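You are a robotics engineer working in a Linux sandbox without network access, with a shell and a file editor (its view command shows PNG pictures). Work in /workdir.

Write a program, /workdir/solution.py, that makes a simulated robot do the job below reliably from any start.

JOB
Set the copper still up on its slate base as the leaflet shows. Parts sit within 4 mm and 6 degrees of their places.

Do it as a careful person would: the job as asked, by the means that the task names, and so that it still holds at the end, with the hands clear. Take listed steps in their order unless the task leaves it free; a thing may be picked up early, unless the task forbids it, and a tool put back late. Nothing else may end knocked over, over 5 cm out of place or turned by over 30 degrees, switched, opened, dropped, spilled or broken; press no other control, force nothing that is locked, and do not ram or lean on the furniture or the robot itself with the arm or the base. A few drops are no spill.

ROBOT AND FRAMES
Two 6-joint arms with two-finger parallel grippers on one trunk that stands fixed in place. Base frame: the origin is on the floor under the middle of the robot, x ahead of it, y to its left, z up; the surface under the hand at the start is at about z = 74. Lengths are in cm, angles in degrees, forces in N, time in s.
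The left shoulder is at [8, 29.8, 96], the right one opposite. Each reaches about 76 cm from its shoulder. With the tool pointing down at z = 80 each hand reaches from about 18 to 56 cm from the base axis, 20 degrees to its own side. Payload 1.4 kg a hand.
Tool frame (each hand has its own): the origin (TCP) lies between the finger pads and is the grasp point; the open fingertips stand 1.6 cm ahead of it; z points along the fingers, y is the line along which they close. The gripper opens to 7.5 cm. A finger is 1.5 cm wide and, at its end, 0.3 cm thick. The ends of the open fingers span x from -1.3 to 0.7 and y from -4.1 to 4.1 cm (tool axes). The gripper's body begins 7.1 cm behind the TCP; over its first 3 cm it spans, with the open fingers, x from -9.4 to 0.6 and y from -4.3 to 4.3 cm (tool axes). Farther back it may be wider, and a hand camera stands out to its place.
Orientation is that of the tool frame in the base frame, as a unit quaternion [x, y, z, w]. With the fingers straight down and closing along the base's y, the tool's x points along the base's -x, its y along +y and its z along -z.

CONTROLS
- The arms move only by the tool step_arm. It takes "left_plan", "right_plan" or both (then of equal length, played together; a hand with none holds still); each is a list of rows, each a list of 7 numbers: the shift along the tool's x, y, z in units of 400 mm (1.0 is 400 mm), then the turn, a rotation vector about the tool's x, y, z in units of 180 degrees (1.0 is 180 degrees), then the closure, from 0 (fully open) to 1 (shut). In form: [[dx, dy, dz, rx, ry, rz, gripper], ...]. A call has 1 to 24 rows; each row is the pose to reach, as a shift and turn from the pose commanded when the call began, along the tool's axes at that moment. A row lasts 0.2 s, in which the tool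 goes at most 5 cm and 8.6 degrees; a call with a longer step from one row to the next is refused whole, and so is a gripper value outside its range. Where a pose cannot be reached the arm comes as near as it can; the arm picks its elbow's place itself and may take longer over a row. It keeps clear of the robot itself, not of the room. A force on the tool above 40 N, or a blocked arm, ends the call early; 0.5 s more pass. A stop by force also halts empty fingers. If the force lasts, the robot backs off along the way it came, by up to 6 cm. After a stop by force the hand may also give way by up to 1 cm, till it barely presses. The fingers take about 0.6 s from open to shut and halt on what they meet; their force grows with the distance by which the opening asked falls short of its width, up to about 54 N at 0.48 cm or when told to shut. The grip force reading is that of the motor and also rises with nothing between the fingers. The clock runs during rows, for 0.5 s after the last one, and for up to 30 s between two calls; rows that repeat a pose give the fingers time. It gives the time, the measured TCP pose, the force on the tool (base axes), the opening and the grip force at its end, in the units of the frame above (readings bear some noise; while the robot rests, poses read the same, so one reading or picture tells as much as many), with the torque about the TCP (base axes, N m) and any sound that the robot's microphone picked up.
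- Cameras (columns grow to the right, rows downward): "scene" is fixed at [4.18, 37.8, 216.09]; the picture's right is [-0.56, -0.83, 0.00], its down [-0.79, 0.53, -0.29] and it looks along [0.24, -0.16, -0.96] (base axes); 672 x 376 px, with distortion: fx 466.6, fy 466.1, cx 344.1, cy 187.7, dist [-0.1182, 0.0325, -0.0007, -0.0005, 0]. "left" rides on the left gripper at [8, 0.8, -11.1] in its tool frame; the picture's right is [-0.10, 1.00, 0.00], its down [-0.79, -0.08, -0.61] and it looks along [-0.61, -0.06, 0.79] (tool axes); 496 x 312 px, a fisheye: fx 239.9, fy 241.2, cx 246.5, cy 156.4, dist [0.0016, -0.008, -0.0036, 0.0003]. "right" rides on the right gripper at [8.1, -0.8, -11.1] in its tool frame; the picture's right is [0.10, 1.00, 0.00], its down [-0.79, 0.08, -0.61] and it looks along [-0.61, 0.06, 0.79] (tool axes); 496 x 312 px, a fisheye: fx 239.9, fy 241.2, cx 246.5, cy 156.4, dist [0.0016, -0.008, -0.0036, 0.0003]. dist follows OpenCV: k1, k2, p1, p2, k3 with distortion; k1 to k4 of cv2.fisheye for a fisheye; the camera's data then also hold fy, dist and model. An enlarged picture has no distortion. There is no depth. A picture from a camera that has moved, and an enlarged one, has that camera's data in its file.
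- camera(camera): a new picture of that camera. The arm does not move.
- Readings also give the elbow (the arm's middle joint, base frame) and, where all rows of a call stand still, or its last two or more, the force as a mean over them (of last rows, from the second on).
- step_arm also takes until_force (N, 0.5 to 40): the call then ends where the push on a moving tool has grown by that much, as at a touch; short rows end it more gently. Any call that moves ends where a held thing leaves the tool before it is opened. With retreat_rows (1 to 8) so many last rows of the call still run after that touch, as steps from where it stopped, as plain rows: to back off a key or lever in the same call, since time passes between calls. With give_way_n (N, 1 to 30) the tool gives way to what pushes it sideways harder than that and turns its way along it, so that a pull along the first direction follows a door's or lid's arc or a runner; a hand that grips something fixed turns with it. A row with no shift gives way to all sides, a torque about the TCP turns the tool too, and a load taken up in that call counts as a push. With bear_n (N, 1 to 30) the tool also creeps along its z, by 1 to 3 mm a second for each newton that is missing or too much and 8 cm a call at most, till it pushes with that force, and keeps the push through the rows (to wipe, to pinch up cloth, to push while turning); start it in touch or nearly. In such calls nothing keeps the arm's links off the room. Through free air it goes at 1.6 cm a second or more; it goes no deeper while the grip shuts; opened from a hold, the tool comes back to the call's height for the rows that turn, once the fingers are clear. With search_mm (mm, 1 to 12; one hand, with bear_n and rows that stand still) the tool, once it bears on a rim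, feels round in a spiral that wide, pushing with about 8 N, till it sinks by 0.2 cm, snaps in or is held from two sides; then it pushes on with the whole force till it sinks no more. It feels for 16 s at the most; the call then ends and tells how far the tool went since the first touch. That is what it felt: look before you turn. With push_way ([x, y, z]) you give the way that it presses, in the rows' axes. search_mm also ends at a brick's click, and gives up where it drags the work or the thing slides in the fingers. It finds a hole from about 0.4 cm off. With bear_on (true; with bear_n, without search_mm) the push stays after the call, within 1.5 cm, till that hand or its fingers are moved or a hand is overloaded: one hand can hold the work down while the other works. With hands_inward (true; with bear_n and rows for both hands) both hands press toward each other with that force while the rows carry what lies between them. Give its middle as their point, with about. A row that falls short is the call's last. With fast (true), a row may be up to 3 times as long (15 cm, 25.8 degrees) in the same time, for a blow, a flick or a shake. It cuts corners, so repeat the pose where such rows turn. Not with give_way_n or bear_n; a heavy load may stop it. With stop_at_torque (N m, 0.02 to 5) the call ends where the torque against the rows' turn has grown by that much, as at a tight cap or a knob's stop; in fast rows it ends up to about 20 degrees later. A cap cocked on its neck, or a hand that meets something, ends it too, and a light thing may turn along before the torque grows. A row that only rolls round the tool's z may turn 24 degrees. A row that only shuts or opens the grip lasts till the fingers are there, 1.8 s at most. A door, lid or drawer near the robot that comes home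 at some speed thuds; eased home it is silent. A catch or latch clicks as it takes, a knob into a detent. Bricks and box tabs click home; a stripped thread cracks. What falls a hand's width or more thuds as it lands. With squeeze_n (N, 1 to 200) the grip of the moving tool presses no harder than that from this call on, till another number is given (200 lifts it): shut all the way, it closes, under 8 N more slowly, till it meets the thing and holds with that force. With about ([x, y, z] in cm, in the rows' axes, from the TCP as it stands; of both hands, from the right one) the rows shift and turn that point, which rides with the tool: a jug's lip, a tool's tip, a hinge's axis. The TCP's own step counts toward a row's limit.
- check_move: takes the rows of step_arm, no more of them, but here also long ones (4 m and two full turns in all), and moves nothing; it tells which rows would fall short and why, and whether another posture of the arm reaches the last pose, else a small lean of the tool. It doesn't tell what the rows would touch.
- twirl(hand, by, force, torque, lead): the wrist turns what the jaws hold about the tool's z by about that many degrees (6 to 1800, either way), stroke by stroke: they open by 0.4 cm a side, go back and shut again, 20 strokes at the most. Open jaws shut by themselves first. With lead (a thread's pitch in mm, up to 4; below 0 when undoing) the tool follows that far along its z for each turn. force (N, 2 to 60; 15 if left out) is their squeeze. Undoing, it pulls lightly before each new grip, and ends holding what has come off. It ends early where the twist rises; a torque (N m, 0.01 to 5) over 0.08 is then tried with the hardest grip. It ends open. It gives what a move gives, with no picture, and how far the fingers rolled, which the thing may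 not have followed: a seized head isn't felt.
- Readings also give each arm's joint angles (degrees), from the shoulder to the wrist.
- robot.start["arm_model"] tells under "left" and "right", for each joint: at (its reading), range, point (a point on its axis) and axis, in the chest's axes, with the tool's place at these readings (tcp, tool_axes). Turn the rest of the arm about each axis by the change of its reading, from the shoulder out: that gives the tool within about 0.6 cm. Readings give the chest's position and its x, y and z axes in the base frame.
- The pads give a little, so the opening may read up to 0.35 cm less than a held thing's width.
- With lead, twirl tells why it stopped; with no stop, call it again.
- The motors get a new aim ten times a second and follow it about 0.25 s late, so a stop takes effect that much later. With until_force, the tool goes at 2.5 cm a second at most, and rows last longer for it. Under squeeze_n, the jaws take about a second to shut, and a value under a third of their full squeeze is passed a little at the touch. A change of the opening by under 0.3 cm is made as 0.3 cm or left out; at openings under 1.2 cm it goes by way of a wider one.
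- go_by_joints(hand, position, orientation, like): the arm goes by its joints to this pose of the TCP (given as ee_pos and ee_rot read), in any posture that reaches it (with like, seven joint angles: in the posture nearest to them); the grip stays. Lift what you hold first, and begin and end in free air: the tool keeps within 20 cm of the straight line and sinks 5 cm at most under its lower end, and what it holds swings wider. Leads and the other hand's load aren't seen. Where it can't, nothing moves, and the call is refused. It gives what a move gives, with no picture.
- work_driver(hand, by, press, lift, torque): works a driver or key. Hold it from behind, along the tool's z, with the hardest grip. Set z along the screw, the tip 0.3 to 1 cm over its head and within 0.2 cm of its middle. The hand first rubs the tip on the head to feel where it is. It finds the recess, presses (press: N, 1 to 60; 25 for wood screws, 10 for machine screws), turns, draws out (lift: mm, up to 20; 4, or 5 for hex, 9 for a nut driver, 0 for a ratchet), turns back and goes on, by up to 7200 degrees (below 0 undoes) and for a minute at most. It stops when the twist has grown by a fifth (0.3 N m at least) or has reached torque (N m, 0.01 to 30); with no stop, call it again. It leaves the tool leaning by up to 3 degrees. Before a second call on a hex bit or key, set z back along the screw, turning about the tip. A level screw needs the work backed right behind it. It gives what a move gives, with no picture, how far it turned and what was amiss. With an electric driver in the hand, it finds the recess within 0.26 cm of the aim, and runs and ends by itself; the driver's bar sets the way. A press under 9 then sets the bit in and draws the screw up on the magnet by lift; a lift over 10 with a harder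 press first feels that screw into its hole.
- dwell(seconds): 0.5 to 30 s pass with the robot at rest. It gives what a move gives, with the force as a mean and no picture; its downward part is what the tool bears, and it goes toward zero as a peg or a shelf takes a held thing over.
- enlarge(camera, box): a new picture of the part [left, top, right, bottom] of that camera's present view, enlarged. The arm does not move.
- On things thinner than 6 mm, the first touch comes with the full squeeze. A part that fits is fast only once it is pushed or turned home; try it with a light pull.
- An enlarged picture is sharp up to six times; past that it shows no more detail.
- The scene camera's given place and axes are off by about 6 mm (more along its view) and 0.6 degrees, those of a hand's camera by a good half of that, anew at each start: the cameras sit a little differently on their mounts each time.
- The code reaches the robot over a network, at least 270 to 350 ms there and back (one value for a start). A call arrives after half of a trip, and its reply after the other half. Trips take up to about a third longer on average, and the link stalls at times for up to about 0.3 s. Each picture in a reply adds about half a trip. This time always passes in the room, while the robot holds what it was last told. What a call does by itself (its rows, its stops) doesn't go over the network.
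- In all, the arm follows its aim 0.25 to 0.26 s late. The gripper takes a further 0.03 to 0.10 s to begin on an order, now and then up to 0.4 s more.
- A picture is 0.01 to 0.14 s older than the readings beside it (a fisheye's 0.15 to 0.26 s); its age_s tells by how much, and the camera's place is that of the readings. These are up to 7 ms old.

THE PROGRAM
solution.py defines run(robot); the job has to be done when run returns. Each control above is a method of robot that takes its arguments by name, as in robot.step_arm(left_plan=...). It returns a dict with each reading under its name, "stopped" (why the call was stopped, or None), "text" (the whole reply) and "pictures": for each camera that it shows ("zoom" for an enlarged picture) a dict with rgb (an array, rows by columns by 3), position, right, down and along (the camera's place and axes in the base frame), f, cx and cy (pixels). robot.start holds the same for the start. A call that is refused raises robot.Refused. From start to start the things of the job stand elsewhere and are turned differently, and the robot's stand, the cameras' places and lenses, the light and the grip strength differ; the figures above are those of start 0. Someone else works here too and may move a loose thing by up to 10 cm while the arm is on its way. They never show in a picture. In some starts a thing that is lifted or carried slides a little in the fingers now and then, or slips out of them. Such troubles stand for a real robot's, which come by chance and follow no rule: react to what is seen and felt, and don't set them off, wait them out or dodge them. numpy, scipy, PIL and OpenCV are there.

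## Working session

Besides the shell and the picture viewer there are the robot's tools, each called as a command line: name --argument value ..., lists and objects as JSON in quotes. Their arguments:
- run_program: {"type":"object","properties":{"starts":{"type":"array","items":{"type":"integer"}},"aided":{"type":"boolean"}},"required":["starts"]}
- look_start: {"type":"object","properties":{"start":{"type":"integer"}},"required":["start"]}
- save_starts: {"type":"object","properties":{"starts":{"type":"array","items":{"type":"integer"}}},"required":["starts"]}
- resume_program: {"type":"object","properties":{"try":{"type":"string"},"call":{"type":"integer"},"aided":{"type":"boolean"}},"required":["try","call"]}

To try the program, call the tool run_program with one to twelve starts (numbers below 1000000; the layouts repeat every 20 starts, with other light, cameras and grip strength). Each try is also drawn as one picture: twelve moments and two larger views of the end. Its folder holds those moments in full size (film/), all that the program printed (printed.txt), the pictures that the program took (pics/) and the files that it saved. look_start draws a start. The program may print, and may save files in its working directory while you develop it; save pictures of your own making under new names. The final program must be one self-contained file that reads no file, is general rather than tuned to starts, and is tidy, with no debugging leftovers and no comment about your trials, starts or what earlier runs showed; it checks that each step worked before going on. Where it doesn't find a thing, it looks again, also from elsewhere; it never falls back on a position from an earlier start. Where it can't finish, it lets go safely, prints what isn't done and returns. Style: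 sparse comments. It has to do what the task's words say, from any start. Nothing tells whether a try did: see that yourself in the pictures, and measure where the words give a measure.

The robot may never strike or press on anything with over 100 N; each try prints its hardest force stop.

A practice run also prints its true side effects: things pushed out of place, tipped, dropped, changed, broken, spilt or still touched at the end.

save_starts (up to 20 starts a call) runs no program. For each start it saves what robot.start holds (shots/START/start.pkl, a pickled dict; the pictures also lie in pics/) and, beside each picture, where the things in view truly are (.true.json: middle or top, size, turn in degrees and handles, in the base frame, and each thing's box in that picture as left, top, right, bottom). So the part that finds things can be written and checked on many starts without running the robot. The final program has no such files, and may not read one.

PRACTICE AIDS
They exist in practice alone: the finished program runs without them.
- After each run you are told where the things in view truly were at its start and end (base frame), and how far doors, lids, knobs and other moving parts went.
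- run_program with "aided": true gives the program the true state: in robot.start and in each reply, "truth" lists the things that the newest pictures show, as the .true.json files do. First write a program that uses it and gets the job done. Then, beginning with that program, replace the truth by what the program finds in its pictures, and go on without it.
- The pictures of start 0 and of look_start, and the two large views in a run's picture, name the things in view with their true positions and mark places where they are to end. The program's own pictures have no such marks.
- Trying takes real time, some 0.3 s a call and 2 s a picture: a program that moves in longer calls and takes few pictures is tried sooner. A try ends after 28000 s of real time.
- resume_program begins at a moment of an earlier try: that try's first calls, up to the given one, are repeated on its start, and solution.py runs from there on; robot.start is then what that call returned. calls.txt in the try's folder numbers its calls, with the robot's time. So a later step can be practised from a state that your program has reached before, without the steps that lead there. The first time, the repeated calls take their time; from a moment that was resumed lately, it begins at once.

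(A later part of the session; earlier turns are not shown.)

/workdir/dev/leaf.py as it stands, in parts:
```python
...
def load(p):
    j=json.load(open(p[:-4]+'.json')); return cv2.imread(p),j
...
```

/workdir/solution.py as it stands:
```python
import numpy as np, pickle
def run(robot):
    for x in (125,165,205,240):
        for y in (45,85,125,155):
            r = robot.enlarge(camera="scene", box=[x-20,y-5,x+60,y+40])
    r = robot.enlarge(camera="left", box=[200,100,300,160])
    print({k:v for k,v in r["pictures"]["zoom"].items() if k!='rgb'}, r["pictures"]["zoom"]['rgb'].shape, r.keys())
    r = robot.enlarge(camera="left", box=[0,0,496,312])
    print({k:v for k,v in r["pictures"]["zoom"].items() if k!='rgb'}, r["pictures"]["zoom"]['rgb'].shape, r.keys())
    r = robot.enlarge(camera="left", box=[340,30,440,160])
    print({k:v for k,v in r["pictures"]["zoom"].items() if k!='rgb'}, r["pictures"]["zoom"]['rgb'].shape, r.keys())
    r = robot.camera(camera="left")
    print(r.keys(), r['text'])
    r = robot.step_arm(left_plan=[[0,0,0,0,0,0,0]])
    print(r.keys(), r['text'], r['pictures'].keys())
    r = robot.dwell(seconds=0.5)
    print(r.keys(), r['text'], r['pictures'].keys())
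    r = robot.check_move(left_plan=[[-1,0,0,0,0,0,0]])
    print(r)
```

View /workdir/dev/leaf.png

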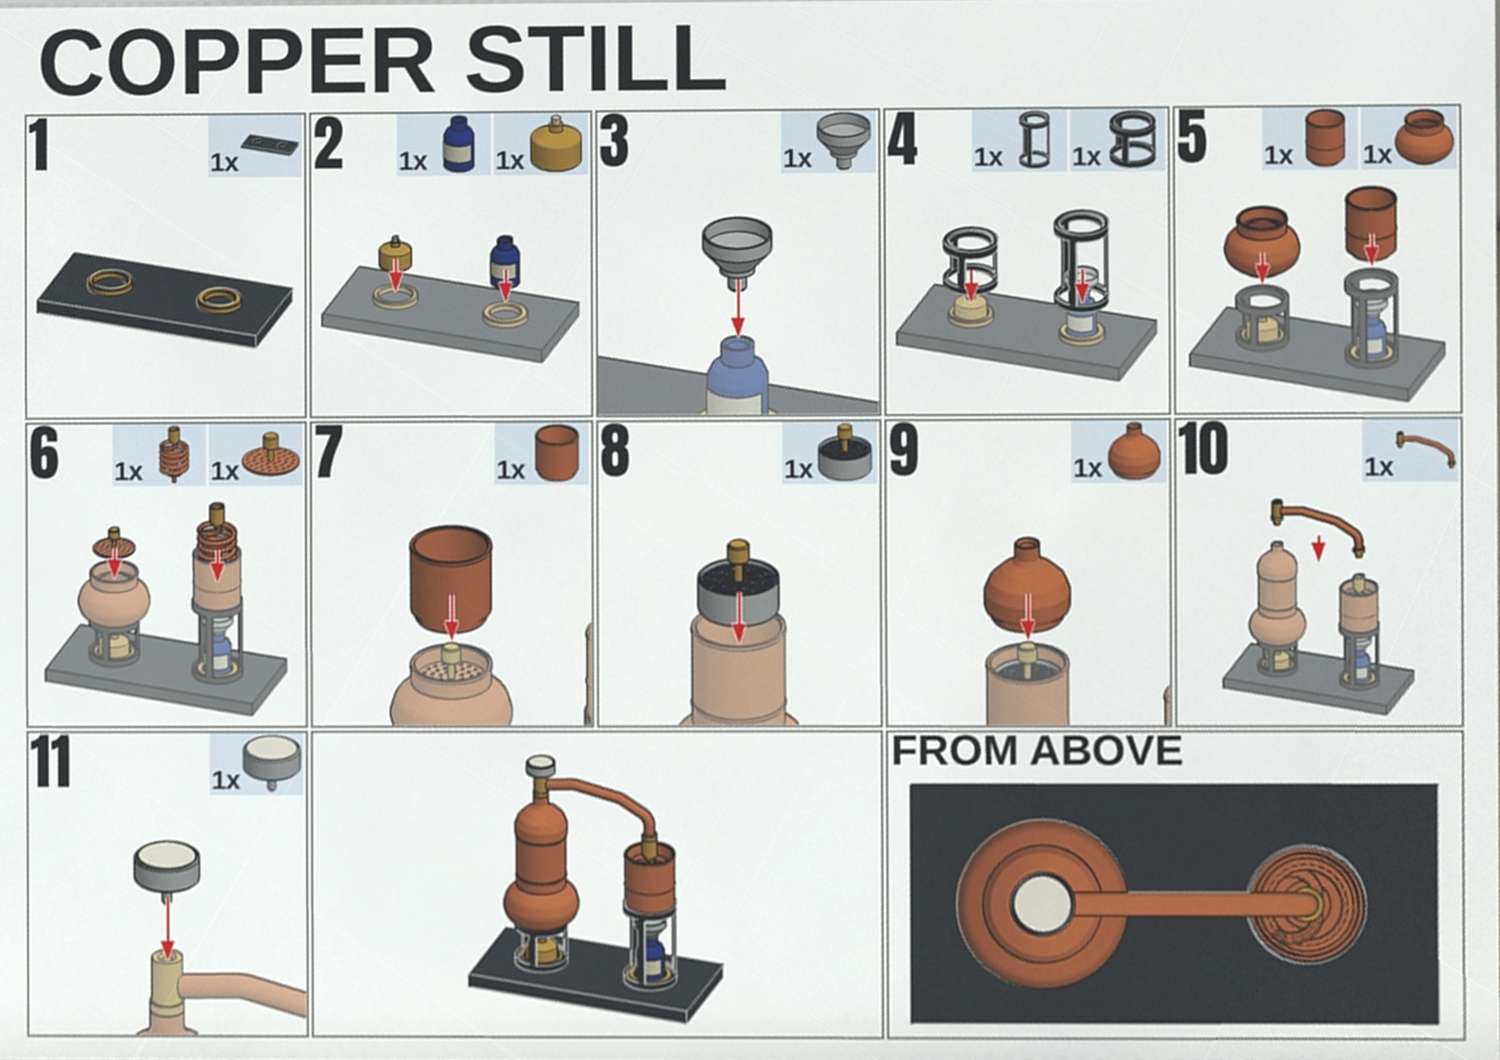

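```bash
cd /workdir; cat > dev/reach.py <<'EOF'
import json,numpy as np
def mintilt(r,z,m=1.0):
    for th in range(0,91):
        t=np.radians(th)
        h=r-2+4.4*np.cos(t)-24.1*np.sin(t); v=z-96+4.4*np.sin(t)+24.1*np.cos(t)
        if np.hypot(h,v)<51.6-m: return th
    return 99
for s in range(20):
    d={}
    for c in ('scene','left','right'):
        for t in json.load(open(f'shots/{s}/pics/000_{c}.true.json'))['things']:
            d[t['name']]=t
    b=d['slate base'];y=np.radians(b['yaw']);u=np.array([np.cos(y),np.sin(y)]);c=np.array(b['centre'][:2])
    H=c-6.5*u;C=c+6.5*u
    f=lambda p:(np.hypot(p[0]-6,p[1]-30),np.hypot(p[0]-6,p[1]+30))
    far=[(n.split()[-1],int(min(f(t['centre'])))) for n,t in d.items() if min(f(t['centre']))>60 and n!='slate base']
    near=[(n.split()[-1],int(min(f(t['centre'])))) for n,t in d.items() if min(f(t['centre']))<27 and n!='slate base']
    print(s,'HEAT L/R %.0f %.0f'%f(H),'tilt low',[mintilt(r,78) for r in f(H)],'top',[mintilt(r,104) for r in f(H)],'| COOL %.0f %.0f'%f(C),'low',[mintilt(r,79) for r in f(C)],'top',[mintilt(r,101) for r in f(C)],far,near)
EOF
python3 dev/reach.py; python3 -c "
import cv2,numpy as np
a=[cv2.imread('/workdir/runs/004_start0/pics/%s.png'%n) for n in ('017_zoom','018_zoom','019_zoom')]
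cv2.imwrite('/workdir/dev/a.png',np.hstack(a))"
```

```text
0 HEAT L/R 59 62 tilt low [27, 34] top [48, 54] | COOL 47 59 low [0, 26] top [19, 43] [] []
1 HEAT L/R 56 67 tilt low [20, 47] top [42, 65] | COOL 61 59 low [32, 28] top [48, 45] [] [('plate', 24)]
2 HEAT L/R 54 54 tilt low [16, 15] top [39, 38] | COOL 62 48 low [35, 1] top [50, 21] [('coil', 63)] [('dome', 23)]
3 HEAT L/R 61 53 tilt low [33, 12] top [52, 36] | COOL 51 43 low [7, 0] top [27, 10] [] [('burner', 23), ('plate', 22), ('pipe', 24), ('rest', 24)]
4 HEAT L/R 49 66 tilt low [3, 44] top [28, 62] | COOL 62 75 low [34, 78] top [50, 84] [('dome', 68), ('bottle', 61), ('tripod', 67)] []
5 HEAT L/R 61 74 tilt low [31, 72] top [51, 84] | COOL 63 65 low [37, 41] top [53, 56] [('burner', 60), ('dome', 62)] []
6 HEAT L/R 81 69 tilt low [99, 51] top [99, 68] | COOL 68 58 low [50, 24] top [64, 41] [('burner', 62), ('tripod', 60)] []
7 HEAT L/R 50 59 tilt low [5, 27] top [29, 48] | COOL 59 56 low [28, 19] top [45, 37] [('bucket', 64), ('thermometer', 66)] []
8 HEAT L/R 65 66 tilt low [42, 44] top [60, 62] | COOL 78 76 low [99, 99] top [99, 89] [('bucket', 61)] [('thermometer', 26)]
9 HEAT L/R 44 50 tilt low [0, 7] top [18, 31] | COOL 54 44 low [15, 0] top [33, 13] [] [('burner', 21), ('block', 23)]
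10 HEAT L/R 58 67 tilt low [24, 47] top [45, 64] | COOL 46 58 low [0, 24] top [17, 41] [('tripod', 61)] [('burner', 25)]
11 HEAT L/R 50 56 tilt low [5, 20] top [29, 42] | COOL 61 67 low [32, 46] top [48, 60] [('column', 60), ('tripod', 67)] [('dome', 26), ('bottle', 23)]
12 HEAT L/R 46 72 tilt low [0, 62] top [23, 77] | COOL 51 63 low [7, 37] top [27, 52] [('funnel', 70), ('bucket', 61)] [('burner', 20), ('basket', 26), ('coil', 25)]
13 HEAT L/R 57 56 tilt low [22, 19] top [44, 41] | COOL 68 68 low [49, 49] top [63, 63] [('thermometer', 61)] []
14 HEAT L/R 69 62 tilt low [54, 33] top [70, 53] | COOL 64 68 low [39, 50] top [54, 64] [('pot', 60), ('bottle', 71)] []
15 HEAT L/R 62 63 tilt low [33, 38] top [53, 57] | COOL 75 71 low [77, 61] top [84, 73] [('coil', 62)] [('column', 23), ('thermometer', 21)]
16 HEAT L/R 57 66 tilt low [21, 44] top [43, 62] | COOL 63 59 low [35, 26] top [51, 43] [('tripod', 70)] []
17 HEAT L/R 53 55 tilt low [13, 17] top [36, 40] | COOL 47 63 low [0, 36] top [19, 51] [('thermometer', 74)] [('plate', 25)]
18 HEAT L/R 62 66 tilt low [35, 45] top [54, 63] | COOL 51 56 low [8, 20] top [27, 37] [('bucket', 65)] []
19 HEAT L/R 56 65 tilt low [20, 41] top [42, 60] | COOL 66 62 low [43, 35] top [58, 51] [('bucket', 70)] []
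Traceback (most recent call last):
  File "<string>", line 4, in <module>
    cv2.imwrite('/workdir/dev/a.png',np.hstack(a))
                                     ~~~~~~~~~^^^
    return _nx.concatenate(arrs, 1, dtype=dtype, casting=casting)
           ~~~~~~~~~~~~~~~^^^^^^^^^^^^^^^^^^^^^^^^^^^^^^^^^^^^^^^
ValueError: all the input array dimensions except for the concatenation axis must match exactly, but along dimension 0, the array at index 0 has size 378 and the array at index 1 has size 496
```

View /workdir/dev/a.png

```text
The path /workdir/dev/a.png does not exist. Please provide a valid path.
```

```bash
cd /workdir; cat > dev/km.py <<'EOF'
import pickle,numpy as np
from scipy.spatial.transform import Rotation as Rot
for s in (0,1,2,3,7,12):
  st=pickle.load(open(f'shots/{s}/start.pkl','rb'))
  for h in ('left','right'):
    m=st['arm_model'][h]
    # bring to q = [0,0,0,90,90,90,0]
    q=np.array([0,0,0,90,90,90,0.])
    T=np.eye(4);P=[];A=[]
    for i in range(7):
        a=np.array(m['axis'][i]);p=np.array(m['point'][i])
        P.append(T[:3,:3]@p+T[:3,3]);A.append(T[:3,:3]@a)
        if i==2: continue
        R=Rot.from_rotvec(a/np.linalg.norm(a)*np.radians(q[i]-m['at'][i])).as_matrix()
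        E=np.eye(4);E[:3,:3]=R;E[:3,3]=p-R@p
        T=T@E
    np.set_printoptions(precision=3,suppress=True,linewidth=200)
    print(s,h,np.round(np.array(P),2).tolist(),T[:3,:3]@m['tcp']+T[:3,3])
    if s==0: print(np.array(A),(T[:3,:3]@np.array(m['tool_axes']).T).T)
    p=st['pictures'][h];R=Rot.from_quat(st[h+'_ee_rot']).as_matrix()
    print('    cam',R.T@(p['position']-st[h+'_ee_pos']),R.T@p['right'],R.T@p['along'])
EOF
python3 dev/km.py; python3 -c "
import cv2,numpy as np
a=[cv2.imread('/workdir/runs/004_start0/pics/%s.png'%n) for n in ('018_zoom','019_zoom','020_zoom')]
print([x.shape for x in a])
cv2.imwrite('/workdir/dev/a.png',np.hstack(a))"; ls runs/004_start0/pics | tail -12
```

```text
0 left [[6.0, 30.0, -4.09], [8.0, 30.0, 0.0], [8.0, 30.0, 0.0], [8.0, 29.99, 26.4], [32.5, 29.99, 32.4], [36.44, 29.99, 25.0], [32.5, 30.0, 21.47]] [28.101 30.     8.375]
[[ 0.  0. -1.]
 [ 0.  1.  0.]
 [ 0.  0.  0.]
 [ 0.  1.  0.]
 [ 0.  1. -0.]
 [ 1. -0.  0.]
 [-0. -0.  1.]] [[-1.  0. -0.]
 [ 0.  1. -0.]
 [ 0.  0. -1.]]
    cam [  7.987   0.746 -11.075] [-0.097  0.995 -0.001] [-0.609 -0.059  0.791]
0 right [[6.0, -30.0, -4.09], [8.0, -30.0, 0.0], [8.0, -30.0, 0.0], [8.0, -30.0, 26.4], [32.51, -30.0, 32.4], [36.45, -30.0, 25.0], [32.5, -30.0, 21.47]] [ 28.097 -30.      8.372]
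[[ 0.  0.  1.]
 [ 0.  1.  0.]
 [ 0.  0.  0.]
 [ 0.  1. -0.]
 [ 0.  1. -0.]
 [-1.  0.  0.]
 [ 0.  0. -1.]] [[-1.  0.  0.]
 [ 0.  1.  0.]
 [ 0.  0. -1.]]
    cam [  8.031  -0.88  -10.963] [ 0.099  0.995 -0.001] [-0.611  0.062  0.789]
1 left [[6.0, 30.0, -4.09], [8.0, 30.0, 0.0], [8.0, 30.0, 0.0], [8.0, 30.0, 26.4], [32.5, 29.99, 32.39], [36.45, 30.0, 24.99], [32.5, 30.0, 21.47]] [28.097 29.997  8.37 ]
    cam [  8.037   0.88  -11.108] [-0.099  0.995  0.   ] [-0.608 -0.061  0.791]
1 right [[6.0, -30.0, -4.09], [8.0, -30.0, 0.0], [8.0, -30.0, 0.0], [8.0, -29.99, 26.4], [32.5, -30.0, 32.4], [36.45, -30.0, 25.0], [32.49, -30.0, 21.47]] [ 28.101 -30.      8.372]
    cam [  7.948  -0.727 -10.948] [ 0.097  0.995 -0.002] [-0.608  0.06   0.791]
2 left [[6.0, 30.0, -4.09], [8.0, 29.99, 0.0], [8.0, 29.99, 0.0], [8.0, 30.0, 26.4], [32.5, 30.0, 32.4], [36.45, 30.0, 25.0], [32.5, 30.0, 21.47]] [28.094 30.     8.369]
    cam [  8.065   0.741 -11.099] [-0.097  0.995  0.001] [-0.611 -0.061  0.79 ]
2 right [[6.0, -30.0, -4.09], [8.0, -30.0, -0.0], [8.0, -30.0, -0.0], [8.0, -30.0, 26.4], [32.5, -30.0, 32.4], [36.44, -30.0, 25.0], [32.5, -29.99, 21.47]] [ 28.104 -29.995   8.367]
    cam [  8.138  -0.832 -10.973] [ 0.097  0.995 -0.   ] [-0.609  0.06   0.791]
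3 left [[6.0, 30.0, -4.09], [8.0, 29.99, 0.0], [8.0, 29.99, 0.0], [8.0, 30.0, 26.4], [32.5, 30.0, 32.4], [36.45, 30.0, 25.0], [32.5, 30.0, 21.47]] [28.107 29.997  8.37 ]
    cam [  8.065   0.859 -11.082] [-0.097  0.995 -0.001] [-0.61  -0.059  0.791]
3 right [[6.0, -30.0, -4.09], [8.0, -29.99, -0.0], [8.0, -29.99, -0.0], [8.0, -29.99, 26.4], [32.5, -30.0, 32.4], [36.45, -30.0, 25.0], [32.49, -30.0, 21.47]] [ 28.101 -29.999   8.367]
    cam [  7.951  -0.73  -10.992] [ 0.099  0.995 -0.   ] [-0.608  0.061  0.791]
7 left [[6.0, 30.0, -4.09], [8.0, 30.0, 0.0], [8.0, 30.0, 0.0], [8.0, 30.0, 26.4], [32.5, 30.0, 32.4], [36.45, 30.0, 25.0], [32.5, 30.0, 21.47]] [28.1   29.994  8.369]
    cam [  8.092   0.745 -11.098] [-0.097  0.995 -0.001] [-0.61  -0.059  0.791]
7 right [[6.0, -30.0, -4.09], [8.0, -29.99, 0.0], [8.0, -29.99, 0.0], [8.0, -30.0, 26.4], [32.5, -29.99, 32.4], [36.45, -30.0, 25.0], [32.5, -30.01, 21.47]] [ 28.103 -29.999   8.371]
    cam [  8.107  -0.72  -10.975] [ 0.099  0.995 -0.   ] [-0.609  0.061  0.791]
12 left [[6.0, 30.0, -4.09], [8.0, 30.0, -0.0], [8.0, 30.0, -0.0], [8.01, 30.0, 26.4], [32.5, 29.99, 32.4], [36.45, 30.0, 25.0], [32.5, 30.0, 21.47]] [28.102 29.999  8.369]
    cam [  8.061   0.858 -11.097] [-0.098  0.995  0.   ] [-0.61 -0.06  0.79]
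12 right [[6.0, -30.0, -4.09], [8.0, -30.0, 0.0], [8.0, -30.0, 0.0], [8.0, -30.0, 26.4], [32.49, -29.99, 32.41], [36.45, -30.0, 25.0], [32.5, -30.0, 21.48]] [ 28.097 -29.996   8.372]
    cam [  7.982  -0.648 -10.94 ] [0.097 0.995 0.002] [-0.61   0.058  0.791]
[(496, 496, 3), (496, 496, 3), (496, 496, 3)]
016_zoom.json
016_zoom.png
017_zoom.json
017_zoom.png
018_zoom.json
018_zoom.png
019_zoom.json
019_zoom.png
020_zoom.json
020_zoom.png
021_left.json
021_left.png
```

View /workdir/dev/a.png

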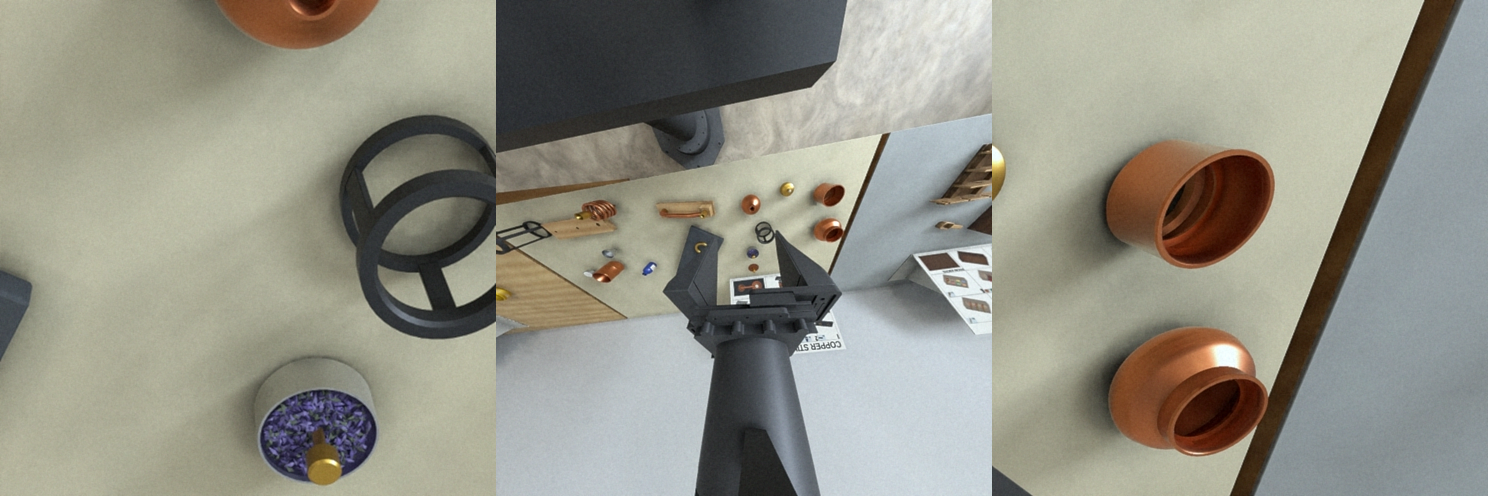

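```bash
cd /workdir; cat > dev/kin.py <<'EOF'
import numpy as np
import cv2
from scipy.spatial.transform import Rotation

SIDE = {"left": 1.0, "right": -1.0}
UPPER, FORE, FORE_UP, LINK5 = 26.4, np.hypot(24.5, 6.0), np.arctan2(6.0, 24.5), 7.4
WRIST = np.array([-4.4, 0.0, -16.63])
FLIP = np.diag([-1.0, 1.0, -1.0])
Q_LO = np.radians([-140, -88, 14, -88, -88, -118])
Q_HI = np.radians([140, 118, 175, 88, 88, 118])
UP = np.array([0.0, 0.0, 1.0])


def rot(v):
    return cv2.Rodrigues(np.asarray(v, float))[0]


def rotvec(R):
    return Rotation.from_matrix(R).as_rotvec()


def axis_rot(i, a):
    a = np.asarray(a, float)
    R = np.zeros(a.shape + (3, 3))
    j, k = (i + 1) % 3, (i + 2) % 3
    R[..., i, i] = 1
    R[..., j, j] = R[..., k, k] = np.cos(a)
    R[..., k, j] = np.sin(a)
    R[..., j, k] = -np.sin(a)
    return R


def tool_rot(heading, tilt):
    """Fingers lean by tilt from straight down toward heading; they close level."""
    return axis_rot(2, heading) @ axis_rot(1, -np.asarray(tilt, float)) @ FLIP


def fk(hand, q, links=False):
    q = np.asarray(q, float)
    a, q2, q4, q5, b6, b7 = np.moveaxis(q, -1, 0)
    fore = q2 + q4 - np.pi / 2
    phi = fore + q5 - np.pi / 2
    r = np.cumsum([2 + 0 * a, UPPER * np.sin(q2), FORE * np.cos(FORE_UP - fore), -LINK5 * np.sin(phi)], 0)
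    z = np.cumsum([96 + 0 * a, UPPER * np.cos(q2), FORE * np.sin(FORE_UP - fore), -LINK5 * np.cos(phi)], 0)
    pts = np.stack([6 + r * np.cos(a), 30 * SIDE[hand] + r * np.sin(a), z], -1)
    R = axis_rot(2, a) @ axis_rot(1, phi) @ axis_rot(0, b6) @ axis_rot(2, b7) @ FLIP
    p = pts[3] - R @ WRIST
    return (p, R, pts) if links else (p, R)


def ik(hand, p, R):
    """Joints for a tool pose, and the stretch (cm) that is left in the arm."""
    w = p + R @ WRIST - [6, 30 * SIDE[hand], 96]
    a = np.arctan2(w[..., 1], w[..., 0])
    M = axis_rot(2, -a) @ R @ FLIP
    phi = np.arctan2(M[..., 0, 2], M[..., 2, 2])
    b6 = -np.arcsin(np.clip(M[..., 1, 2], -1, 1))
    b7 = np.arctan2(M[..., 1, 0], M[..., 1, 1])
    r = np.hypot(w[..., 0], w[..., 1]) - 2 + LINK5 * np.sin(phi)
    z = w[..., 2] + LINK5 * np.cos(phi)
    d = np.hypot(r, z)
    bend = np.arccos(np.clip((d * d - UPPER ** 2 - FORE ** 2) / (2 * UPPER * FORE), -1, 1))
    q2 = np.arctan2(r, z) - np.arctan2(FORE * np.sin(bend), UPPER + FORE * np.cos(bend))
    q4 = bend + FORE_UP
    return np.stack([a, q2, q4, phi - q2 - q4 + np.pi, b6, b7], -1), UPPER + FORE - d
EOF
cat > dev/x0.py <<'EOF'
import pickle, os, time
class X:
    def __init__(s, robot):
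        s.robot=robot; s.r=robot.start; s.log=[]
        s.cmd={h:s.meas(h) for h in SIDE}; s.grip={h:0.0 for h in SIDE}
    def meas(s,h):
        return np.array(s.r[h+'_ee_pos']), Rotation.from_quat(s.r[h+'_ee_rot']).as_matrix()
    def rows(s,h,poses,grip=None,**o):
        if grip is not None: s.grip[h]=grip
        for k in range(0,len(poses),24):
            p0,R0=s.cmd[h]
            rows=[[*(R0.T@(p-p0)/40),*(rotvec(R0.T@R)/np.pi),s.grip[h]] for p,R in poses[k:k+24]]
            s.r=s.robot.step_arm(**{h+'_plan':np.array(rows).tolist()},**o)
            s.cmd[h]=poses[k:k+24][-1]
            s.log.append(('move',h,s.cmd[h],{k:v for k,v in s.r.items() if k!='pictures'}))
            if s.r['stopped']: print('STOPPED',s.r['stopped'])
    def line(s,h,p,R,step=3.5,grip=None,hold=0,**o):
        p0,R0=s.cmd[h]; p=np.array(p,float); w=rotvec(R0.T@R)
        n=max(1,int(np.ceil(max(np.linalg.norm(p-p0)/step,np.degrees(np.linalg.norm(w))/7))))
        s.rows(h,[(p0+(p-p0)*t,R0@rot(w*t)) for t in np.arange(1,n+1)/n]+[(p,R)]*hold,grip,**o)
    def joint(s,h,p,R,hold=1):
        q0,_=ik(h,*s.cmd[h]); q1,sl=ik(h,np.array(p,float),R)
        if sl<0.2 or (q1<Q_LO).any() or (q1>Q_HI).any():
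            print('unreachable',h,p,np.degrees(q1),sl); return False
        for n in range(1,200):
            P,Rs=fk(h,q0+np.outer(np.arange(n+1)/n,q1-q0))
            if np.linalg.norm(np.diff(P,axis=0),axis=1).max()<4 and max(np.linalg.norm(rotvec(a.T@b)) for a,b in zip(Rs,Rs[1:]))<np.radians(8): break
        s.rows(h,list(zip(P[1:],Rs[1:]))+[(P[-1],Rs[-1])]*hold); return True
    def zoom(s,cam,box,tag=None):
        r=s.robot.enlarge(camera=cam,box=[int(round(b)) for b in box])
        s.log.append(('pic',cam,tag,r['pictures']['zoom'],{k:v for k,v in s.r.items() if k!='pictures'},r.get('truth'),dict(s.cmd)))
        return r['pictures']['zoom']
    def look(s,h,P,rad,tag=None):
        p,R=s.meas(h); c=s.robot.start['pictures'][h]
        R0=Rotation.from_quat(s.robot.start[h+'_ee_rot']).as_matrix()
        C=np.array([c['right'],c['down'],c['along']])@R0@R.T; o=p+R@R0.T@(c['position']-s.robot.start[h+'_ee_pos'])
        v=C@(np.array(P)-o); d=np.linalg.norm(v); th=np.arctan2(np.hypot(*v[:2]),v[2]); uv=v[:2]/np.hypot(*v[:2])*th*240+[246.5,156.4]
        e=rad/d*240
        b=[max(0,uv[0]-e),max(0,uv[1]-e),min(496,uv[0]+e),min(312,uv[1]+e)]
        if b[2]-b[0]<10 or b[3]-b[1]<10: print('out of view',tag,uv); return
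        return s.zoom(h,b,tag)
    def save(s):
        pickle.dump(s.log,open('log.pkl','wb'))
EOF
cat > dev/e1.py <<'EOF'
def run(robot):
    print(os.getcwd(), os.listdir('.'), os.path.exists('/workdir/dev'))
    x=X(robot); T={t['name']:t for t in robot.start['truth']}
    B=np.array(T['slate base']['centre']); rng=np.random.default_rng(1)
    t0=time.time()
    for h in ('left','right'):
        home=x.cmd[h]
        az=np.arctan2(B[1]-30*SIDE[h],B[0]-6)
        n=0
        while n<14:
            hd=az+np.radians(rng.uniform(-60,60)); tl=np.radians(rng.uniform(0,40))
            R=tool_rot(hd,tl)
            d=rng.uniform(22,30); el=np.radians(52.4+rng.uniform(15,30))-tl
            cam=B-d*np.array([np.cos(hd)*np.cos(el),np.sin(hd)*np.cos(el),-np.sin(el)])
            p=cam-R@[8,0.8*SIDE[h],-11.1]
            q,sl=ik(h,p,R)
            if p[2]<88 or sl<1 or (q<Q_LO+.05).any() or (q>Q_HI-.05).any() or p[1]*SIDE[h]<-12: continue
            x.joint(h,p,R); x.look(h,B,16,'base'); n+=1
            print(h,n,np.round(x.meas(h)[0]-p,2),np.round(np.degrees(ik(h,*x.meas(h))[0]-q),2),time.time()-t0)
            if n%4==0:
                for dq in (1,-1):
                    x.rows(h,[fk(h,q+dq*np.radians(1.5)*k) for k in (1,2,2,1,0,0)]); x.look(h,B,16,'base')
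                    print('   back',dq,np.round(x.meas(h)[0]-p,2),np.round(np.degrees(ik(h,*x.meas(h))[0]-q),2))
        x.joint(h,*home)
    x.save()
EOF
cat dev/kin.py dev/x0.py dev/e1.py > solution.py; python3 - <<'EOF'
import sys; sys.path.insert(0,'/workdir/dev')
from kin import *
import pickle
for s in (0,3):
  st=pickle.load(open(f'/workdir/shots/{s}/start.pkl','rb'))
  for h in SIDE:
    p=np.array(st[h+'_ee_pos']);R=Rotation.from_quat(st[h+'_ee_rot']).as_matrix()
    q,sl=ik(h,p,R);print(np.degrees(q).round(1),st[h+'_joint angles'],fk(h,q)[0]-p)
EOF
```

```text
[-4.8  9.4 87.8 82.1  0.8  4.7] [4.8, 9.4, 0.0, 87.8, 82.1, 90.8, 4.7] [ 7.10542736e-15  0.00000000e+00 -1.42108547e-14]
[-21.8   6.2 102.8  71.   -0.8  21.5] [-21.8, 6.1, 0.0, 102.9, 70.9, 90.7, -21.5] [3.55271368e-15 0.00000000e+00 0.00000000e+00]
[ 27.5   5.5  94.2  80.    0.5 -27.2] [-27.5, 5.5, 0.0, 94.2, 80.0, 90.5, -27.1] [-7.10542736e-15  0.00000000e+00  0.00000000e+00]
[ 28.3  10.8  85.9  82.9   0.4 -28. ] [28.2, 10.9, 0.0, 85.9, 83.0, 89.6, 27.9] [-7.10542736e-15 -3.55271368e-15 -1.42108547e-14]
```

run_program --starts '[0]' --aided true

```text
start 0: the program ran to its end; ended at 111 s after 82 calls; force stops 0; side effects: none; picture: runs/005_start0/film.png
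truly, at the start (base frame, cm): slate base middle [53.5, 6.7, 75.2], turned 143.0 degrees; spirit burner middle [33.3, 41.5, 75.8], turned -35.0 degrees; low tripod middle [45.6, 34.0, 76.7], turned 91.0 degrees; copper pot middle [48.3, 55.9, 77.3], turned -78.0 degrees; steam plate middle [64.3, 28.6, 75.3], turned -153.0 degrees; copper column middle [36.1, 52.7, 76.9], turned 178.0 degrees; lavender basket middle [54.5, 29.1, 76.2], turned 83.0 degrees; copper dome middle [35.8, 30.5, 76.9], turned 87.0 degrees; blue bottle middle [54.1, -13.7, 76.7], turned 143.0 degrees; bottle funnel middle [44.2, -22.4, 75.6], turned 10.0 degrees; tall tripod middle [32.8, -39.9, 78.9], turned 75.0 degrees; cooling bucket middle [51.6, -27.7, 77.5], turned 74.0 degrees; cooling coil middle [29.8, -10.6, 78.9], turned 115.0 degrees; swan-neck pipe middle [34.3, 10.6, 78.0], turned -97.0 degrees; dial thermometer middle [52.3, -38.7, 75.3], turned -81.0 degrees; parts block middle [34.0, -25.0, 75.0], turned -90.0 degrees
truly, at the end (base frame, cm): slate base middle [53.5, 6.7, 75.2], turned 143.0 degrees; spirit burner middle [33.3, 41.5, 75.8], turned -35.0 degrees; low tripod middle [45.6, 34.0, 76.7], turned 91.0 degrees; copper pot middle [48.3, 55.9, 77.3], turned -78.0 degrees; steam plate middle [64.3, 28.6, 75.3], turned -153.0 degrees; copper column middle [36.1, 52.7, 76.9], turned 178.0 degrees; lavender basket middle [54.5, 29.1, 76.2], turned 83.0 degrees; copper dome middle [35.8, 30.5, 76.9], turned 87.0 degrees; blue bottle middle [54.1, -13.7, 76.7], turned 143.0 degrees; bottle funnel middle [44.2, -22.4, 75.6], turned 10.0 degrees; tall tripod middle [32.8, -39.9, 78.9], turned 75.0 degrees; cooling bucket middle [51.6, -27.7, 77.5], turned 74.0 degrees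; cooling coil middle [29.8, -10.6, 78.9], turned 115.0 degrees; swan-neck pipe middle [34.3, 10.6, 78.0], turned -97.0 degrees; dial thermometer middle [52.3, -38.7, 75.3], turned -81.0 degrees; parts block middle [34.0, -25.0, 75.0], turned -90.0 degrees
 7 [-0.06 -0.06  0.28] [-0.26 -1.26  1.66 -1.25  0.59  0.45] 29.908129692077637
left 8 [-0.15  0.02 -0.72] [-0.28  1.08 -0.49  0.44  0.79  0.53] 32.441123485565186
   back 1 [-0.33  0.52 -1.04] [0.26 1.12 0.06 0.74 0.52 0.21]
   back -1 [ 0.36 -0.51  1.12] [-0.26 -1.09 -0.26 -0.69 -0.42 -0.17]
left 9 [0.06 0.09 0.36] [ 0.24 -0.75  0.59 -0.46 -0.49 -0.65] 42.14328646659851
left 10 [ 0.16 -0.03  0.43] [ 0.24 -0.56  0.11 -0.32 -0.59 -0.25] 44.52014374732971
left 11 [-0.19 -0.08 -0.64] [-0.38  1.07 -0.54  0.56  0.76  0.69] 46.788119316101074
left 12 [0.03 0.05 0.31] [ 0.26 -0.34 -0.15  0.15 -0.63 -0.46] 49.77269148826599
   back 1 [-0.34  0.59 -1.34] [0.1  1.08 0.96 0.35 0.65 0.42]
   back -1 [ 0.11 -0.41  0.85] [-0.09 -1.09  0.13 -0.74 -0.65 -0.41]
left 13 [-0.01 -0.1  -0.51] [-0.22  1.3  -1.11  1.06  0.35  0.25] 58.092796087265015
left 14 [-0.16 -0.07 -0.62] [-0.38  0.89 -0.2   0.3   0.7   0.31] 60.77778649330139
right 1 [-0.29 -0.61  0.17] [-0.28 -1.26  1.64  0.03  0.02  0.6 ] 67.12997126579285
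right 2 [ 0.12 -0.03 -0.2 ] [-0.34  0.48 -0.44  0.25  0.86  0.53] 68.7655200958252
right 3 [-0.1  -0.09  0.51] [ 0.08 -0.96  0.69 -0.09 -0.15  0.44] 70.41212034225464
right 4 [0.05 0.08 1.03] [-0.17 -1.06 -0.24  0.14  0.77  0.89] 73.61151099205017
   back 1 [-0.67 -0.04 -1.29] [ 0.39  0.32  1.86 -0.66  0.41  0.14]
   back -1 [0.56 0.1  1.37] [-0.14 -1.33  0.14 -1.05 -0.83 -0.06]
right 5 [-0.16  0.11 -0.64] [ 0.39  0.91 -0.33  0.31 -0.71 -0.45] 81.78837561607361
right 6 [-0.12  0.09  0.6 ] [ 0.26 -1.02  0.61 -0.32 -0.5  -0.59] 84.28255534172058
right 7 [ 0.02 -0.23  0.31] [-0.4  -1.82  2.79 -1.78  0.91  0.89] 87.49080157279968
right 8 [-0.09  0.15 -0.56] [ 0.33  1.22 -1.1   0.78 -0.54 -0.48] 90.85399842262268
   back 1 [-0.72 -0.11 -1.22] [0.22 0.82 0.9  0.33 0.44 0.62]
   back -1 [0.78 0.13 1.23] [-0.26 -0.74 -0.92 -0.54 -0.27 -0.18]
right 9 [-0.16 -0.33 -0.88] [-0.34  0.32  1.12 -0.4   0.56  0.41] 100.02640962600708
right 10 [-0.04  0.06  0.49] [ 0.3  -0.85  0.46 -0.23 -0.81 -0.44] 104.04815769195557
right 11 [ 0.11 -0.01 -0.56] [-0.15  0.86 -0.26 -0.12  0.32  0.32] 107.2737648487091
right 12 [-0.19  0.01  0.39] [ 0.25 -1.14  1.14 -0.58 -0.58 -0.42] 110.16280889511108
   back 1 [-0.84 -0.05 -1.57] [0.29 1.27 0.76 0.75 0.28 0.65]
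   back -1 [ 0.57 -0.06  1.41] [-0.21 -1.49 -0.05 -0.77 -0.42 -0.25]
right 13 [-0.06  0.06 -0.88] [-0.05  1.81 -1.38  1.15  0.48  0.27] 118.46709108352661
right 14 [ 0.1  -0.23  0.44] [-0.11 -0.93  0.72 -0.41 -0.62 -0.38] 121.15557670593262
```

```bash
cd /workdir; d=$(ls -d runs/* | tail -1); ls $d; cat $d/printed.txt
```

```text
calls.txt
film
film.png
log.pkl
pics
printed.txt
solution.py
/workdir/runs/005_start0 ['.link', 'solution.py', 'printed.txt', 'pics'] True
left 1 [-0.44  0.33  0.31] [ 0.07 -1.25  1.42  0.05  0.41  0.78] 3.557168960571289
left 2 [ 0.01  0.09 -0.63] [ 0.22  1.36 -1.12  1.11 -0.42 -0.2 ] 6.076533317565918
left 3 [-0.3  -0.03  0.  ] [-0.07 -0.94  1.71 -0.74 -0.44 -0.28] 8.911155462265015
left 4 [-0.18 -0.04 -0.61] [-0.38  1.03 -0.67  0.87  0.85  0.34] 13.992099523544312
   back 1 [-0.57  0.51 -1.42] [0.21 1.16 0.79 0.44 0.58 0.36]
   back -1 [ 0.6  -0.59  1.21] [-0.29 -0.55 -1.29 -0.26 -0.54 -0.17]
left 5 [-0.04  0.2  -0.58] [ 0.3   0.77 -0.16  0.24 -0.51 -0.63] 24.27410626411438
left 6 [ 0.05 -0.04 -0.47] [-0.12  1.08 -0.74  0.58  0.37  0.28] 26.43068814277649
left 7 [-0.06 -0.06  0.28] [-0.26 -1.26  1.66 -1.25  0.59  0.45] 29.908129692077637
left 8 [-0.15  0.02 -0.72] [-0.28  1.08 -0.49  0.44  0.79  0.53] 32.441123485565186
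   back 1 [-0.33  0.52 -1.04] [0.26 1.12 0.06 0.74 0.52 0.21]
   back -1 [ 0.36 -0.51  1.12] [-0.26 -1.09 -0.26 -0.69 -0.42 -0.17]
left 9 [0.06 0.09 0.36] [ 0.24 -0.75  0.59 -0.46 -0.49 -0.65] 42.14328646659851
left 10 [ 0.16 -0.03  0.43] [ 0.24 -0.56  0.11 -0.32 -0.59 -0.25] 44.52014374732971
left 11 [-0.19 -0.08 -0.64] [-0.38  1.07 -0.54  0.56  0.76  0.69] 46.788119316101074
left 12 [0.03 0.05 0.31] [ 0.26 -0.34 -0.15  0.15 -0.63 -0.46] 49.77269148826599
   back 1 [-0.34  0.59 -1.34] [0.1  1.08 0.96 0.35 0.65 0.42]
   back -1 [ 0.11 -0.41  0.85] [-0.09 -1.09  0.13 -0.74 -0.65 -0.41]
left 13 [-0.01 -0.1  -0.51] [-0.22  1.3  -1.11  1.06  0.35  0.25] 58.092796087265015
left 14 [-0.16 -0.07 -0.62] [-0.38  0.89 -0.2   0.3   0.7   0.31] 60.77778649330139
right 1 [-0.29 -0.61  0.17] [-0.28 -1.26  1.64  0.03  0.02  0.6 ] 67.12997126579285
right 2 [ 0.12 -0.03 -0.2 ] [-0.34  0.48 -0.44  0.25  0.86  0.53] 68.7655200958252
right 3 [-0.1  -0.09  0.51] [ 0.08 -0.96  0.69 -0.09 -0.15  0.44] 70.41212034225464
right 4 [0.05 0.08 1.03] [-0.17 -1.06 -0.24  0.14  0.77  0.89] 73.61151099205017
   back 1 [-0.67 -0.04 -1.29] [ 0.39  0.32  1.86 -0.66  0.41  0.14]
   back -1 [0.56 0.1  1.37] [-0.14 -1.33  0.14 -1.05 -0.83 -0.06]
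right 5 [-0.16  0.11 -0.64] [ 0.39  0.91 -0.33  0.31 -0.71 -0.45] 81.78837561607361
right 6 [-0.12  0.09  0.6 ] [ 0.26 -1.02  0.61 -0.32 -0.5  -0.59] 84.28255534172058
right 7 [ 0.02 -0.23  0.31] [-0.4  -1.82  2.79 -1.78  0.91  0.89] 87.49080157279968
right 8 [-0.09  0.15 -0.56] [ 0.33  1.22 -1.1   0.78 -0.54 -0.48] 90.85399842262268
   back 1 [-0.72 -0.11 -1.22] [0.22 0.82 0.9  0.33 0.44 0.62]
   back -1 [0.78 0.13 1.23] [-0.26 -0.74 -0.92 -0.54 -0.27 -0.18]
right 9 [-0.16 -0.33 -0.88] [-0.34  0.32  1.12 -0.4   0.56  0.41] 100.02640962600708
right 10 [-0.04  0.06  0.49] [ 0.3  -0.85  0.46 -0.23 -0.81 -0.44] 104.04815769195557
right 11 [ 0.11 -0.01 -0.56] [-0.15  0.86 -0.26 -0.12  0.32  0.32] 107.2737648487091
right 12 [-0.19  0.01  0.39] [ 0.25 -1.14  1.14 -0.58 -0.58 -0.42] 110.16280889511108
   back 1 [-0.84 -0.05 -1.57] [0.29 1.27 0.76 0.75 0.28 0.65]
   back -1 [ 0.57 -0.06  1.41] [-0.21 -1.49 -0.05 -0.77 -0.42 -0.25]
right 13 [-0.06  0.06 -0.88] [-0.05  1.81 -1.38  1.15  0.48  0.27] 118.46709108352661
right 14 [ 0.1  -0.23  0.44] [-0.11 -0.93  0.72 -0.41 -0.62 -0.38] 121.15557670593262
```

```bash
cd /workdir; cat > dev/sheet.py <<'EOF'
import sys,cv2,numpy as np,glob
def sheet(ims,cols=4,w=None,labels=None):
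    w=w or min(496,1500//cols)
    out=[]
    for i,im in enumerate(ims):
        s=w/max(im.shape[:2]); im=cv2.resize(im,None,fx=s,fy=s,interpolation=cv2.INTER_AREA)
        if labels: cv2.putText(im,str(labels[i]),(3,16),0,0.5,(0,0,255),1,cv2.LINE_AA)
        out.append(im)
    h=max(o.shape[0] for o in out)
    out=[cv2.copyMakeBorder(o,0,h-o.shape[0],0,w-o.shape[1],0) for o in out]
    while len(out)%cols: out.append(np.zeros_like(out[0]))
    return np.vstack([np.hstack(out[i:i+cols]) for i in range(0,len(out),cols)])
if __name__=='__main__':
    run=glob.glob(f'/workdir/runs/{int(sys.argv[1]):03d}_*')[0]
    fs=[glob.glob(f'{run}/pics/{int(n):03d}_*.png')[0] for n in sys.argv[3:]]
    cv2.imwrite('/workdir/dev/a.png',sheet([cv2.imread(f) for f in fs],int(sys.argv[2]),labels=sys.argv[3:]))
EOF
python3 dev/sheet.py 5 3 1 2 3 4 7 21
```

```text
Traceback (most recent call last):
  File "/workdir/dev/sheet.py", line 15, in <module>
    fs=[glob.glob(f'{run}/pics/{int(n):03d}_*.png')[0] for n in sys.argv[3:]]
        ~~~~~~~~~~~~~~~~~~~~~~~~~~~~~~~~~~~~~~~~~~~^^^
IndexError: list index out of range
```

View /workdir/dev/a.png

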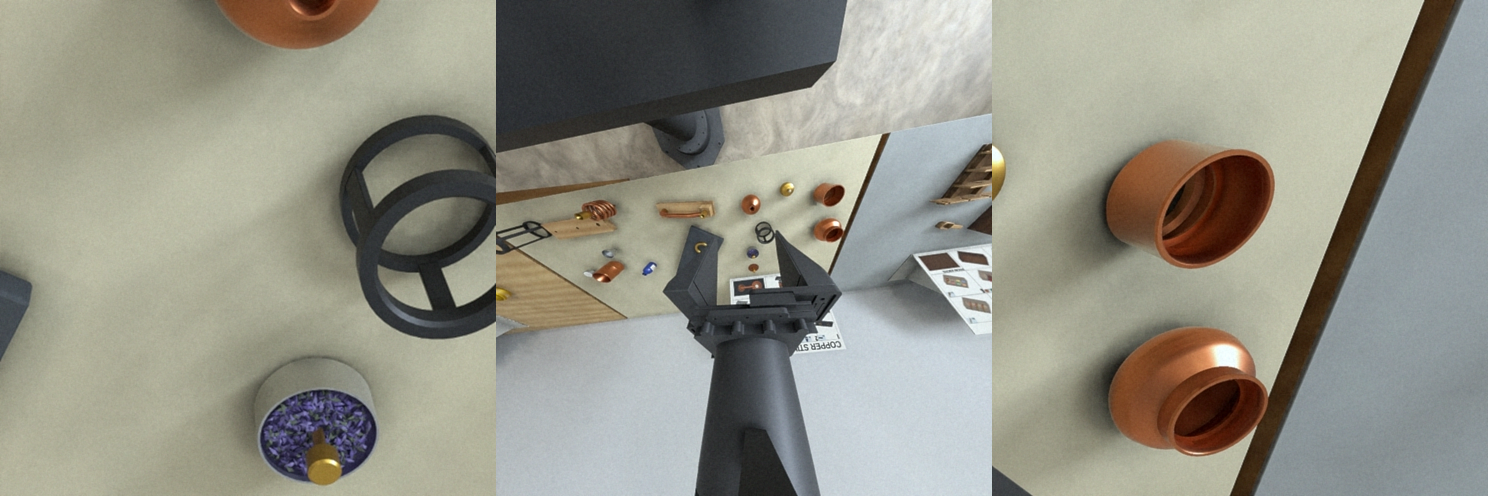

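```bash
cd /workdir; ls runs/005_start0/pics | grep png | head -12 | tr '\n' ' '; cat > dev/lg.py <<'EOF'
import pickle,glob,sys
sys.path.insert(0,'/workdir/dev')
from sheet import sheet
import cv2,numpy as np
def rundir(n): return glob.glob(f'/workdir/runs/{int(n):03d}_*')[0]
def log(n): return pickle.load(open(rundir(n)+'/log.pkl','rb'))
def pics(n): return [e for e in log(n) if e[0]=='pic']
def show(ims,cols=3,labels=None,name='a',w=None): cv2.imwrite(f'/workdir/dev/{name}.png',sheet([np.ascontiguousarray(i[...,::-1]) for i in ims],cols,w=w,labels=labels))
if __name__=='__main__':
    P=pics(sys.argv[1]); ix=[int(a) for a in sys.argv[3:]] or range(len(P))
    show([P[i][3]['rgb'] for i in ix],int(sys.argv[2]),[f'{i} {P[i][2]}' for i in ix])
EOF
python3 dev/lg.py 5 3 0 1 2 3 6 21
```

```text
000_left.png 000_right.png 000_scene.png 002_zoom.png 005_zoom.png 007_zoom.png 010_zoom.png 012_zoom.png 015_zoom.png 017_zoom.png 020_zoom.png 022_zoom.png 
```

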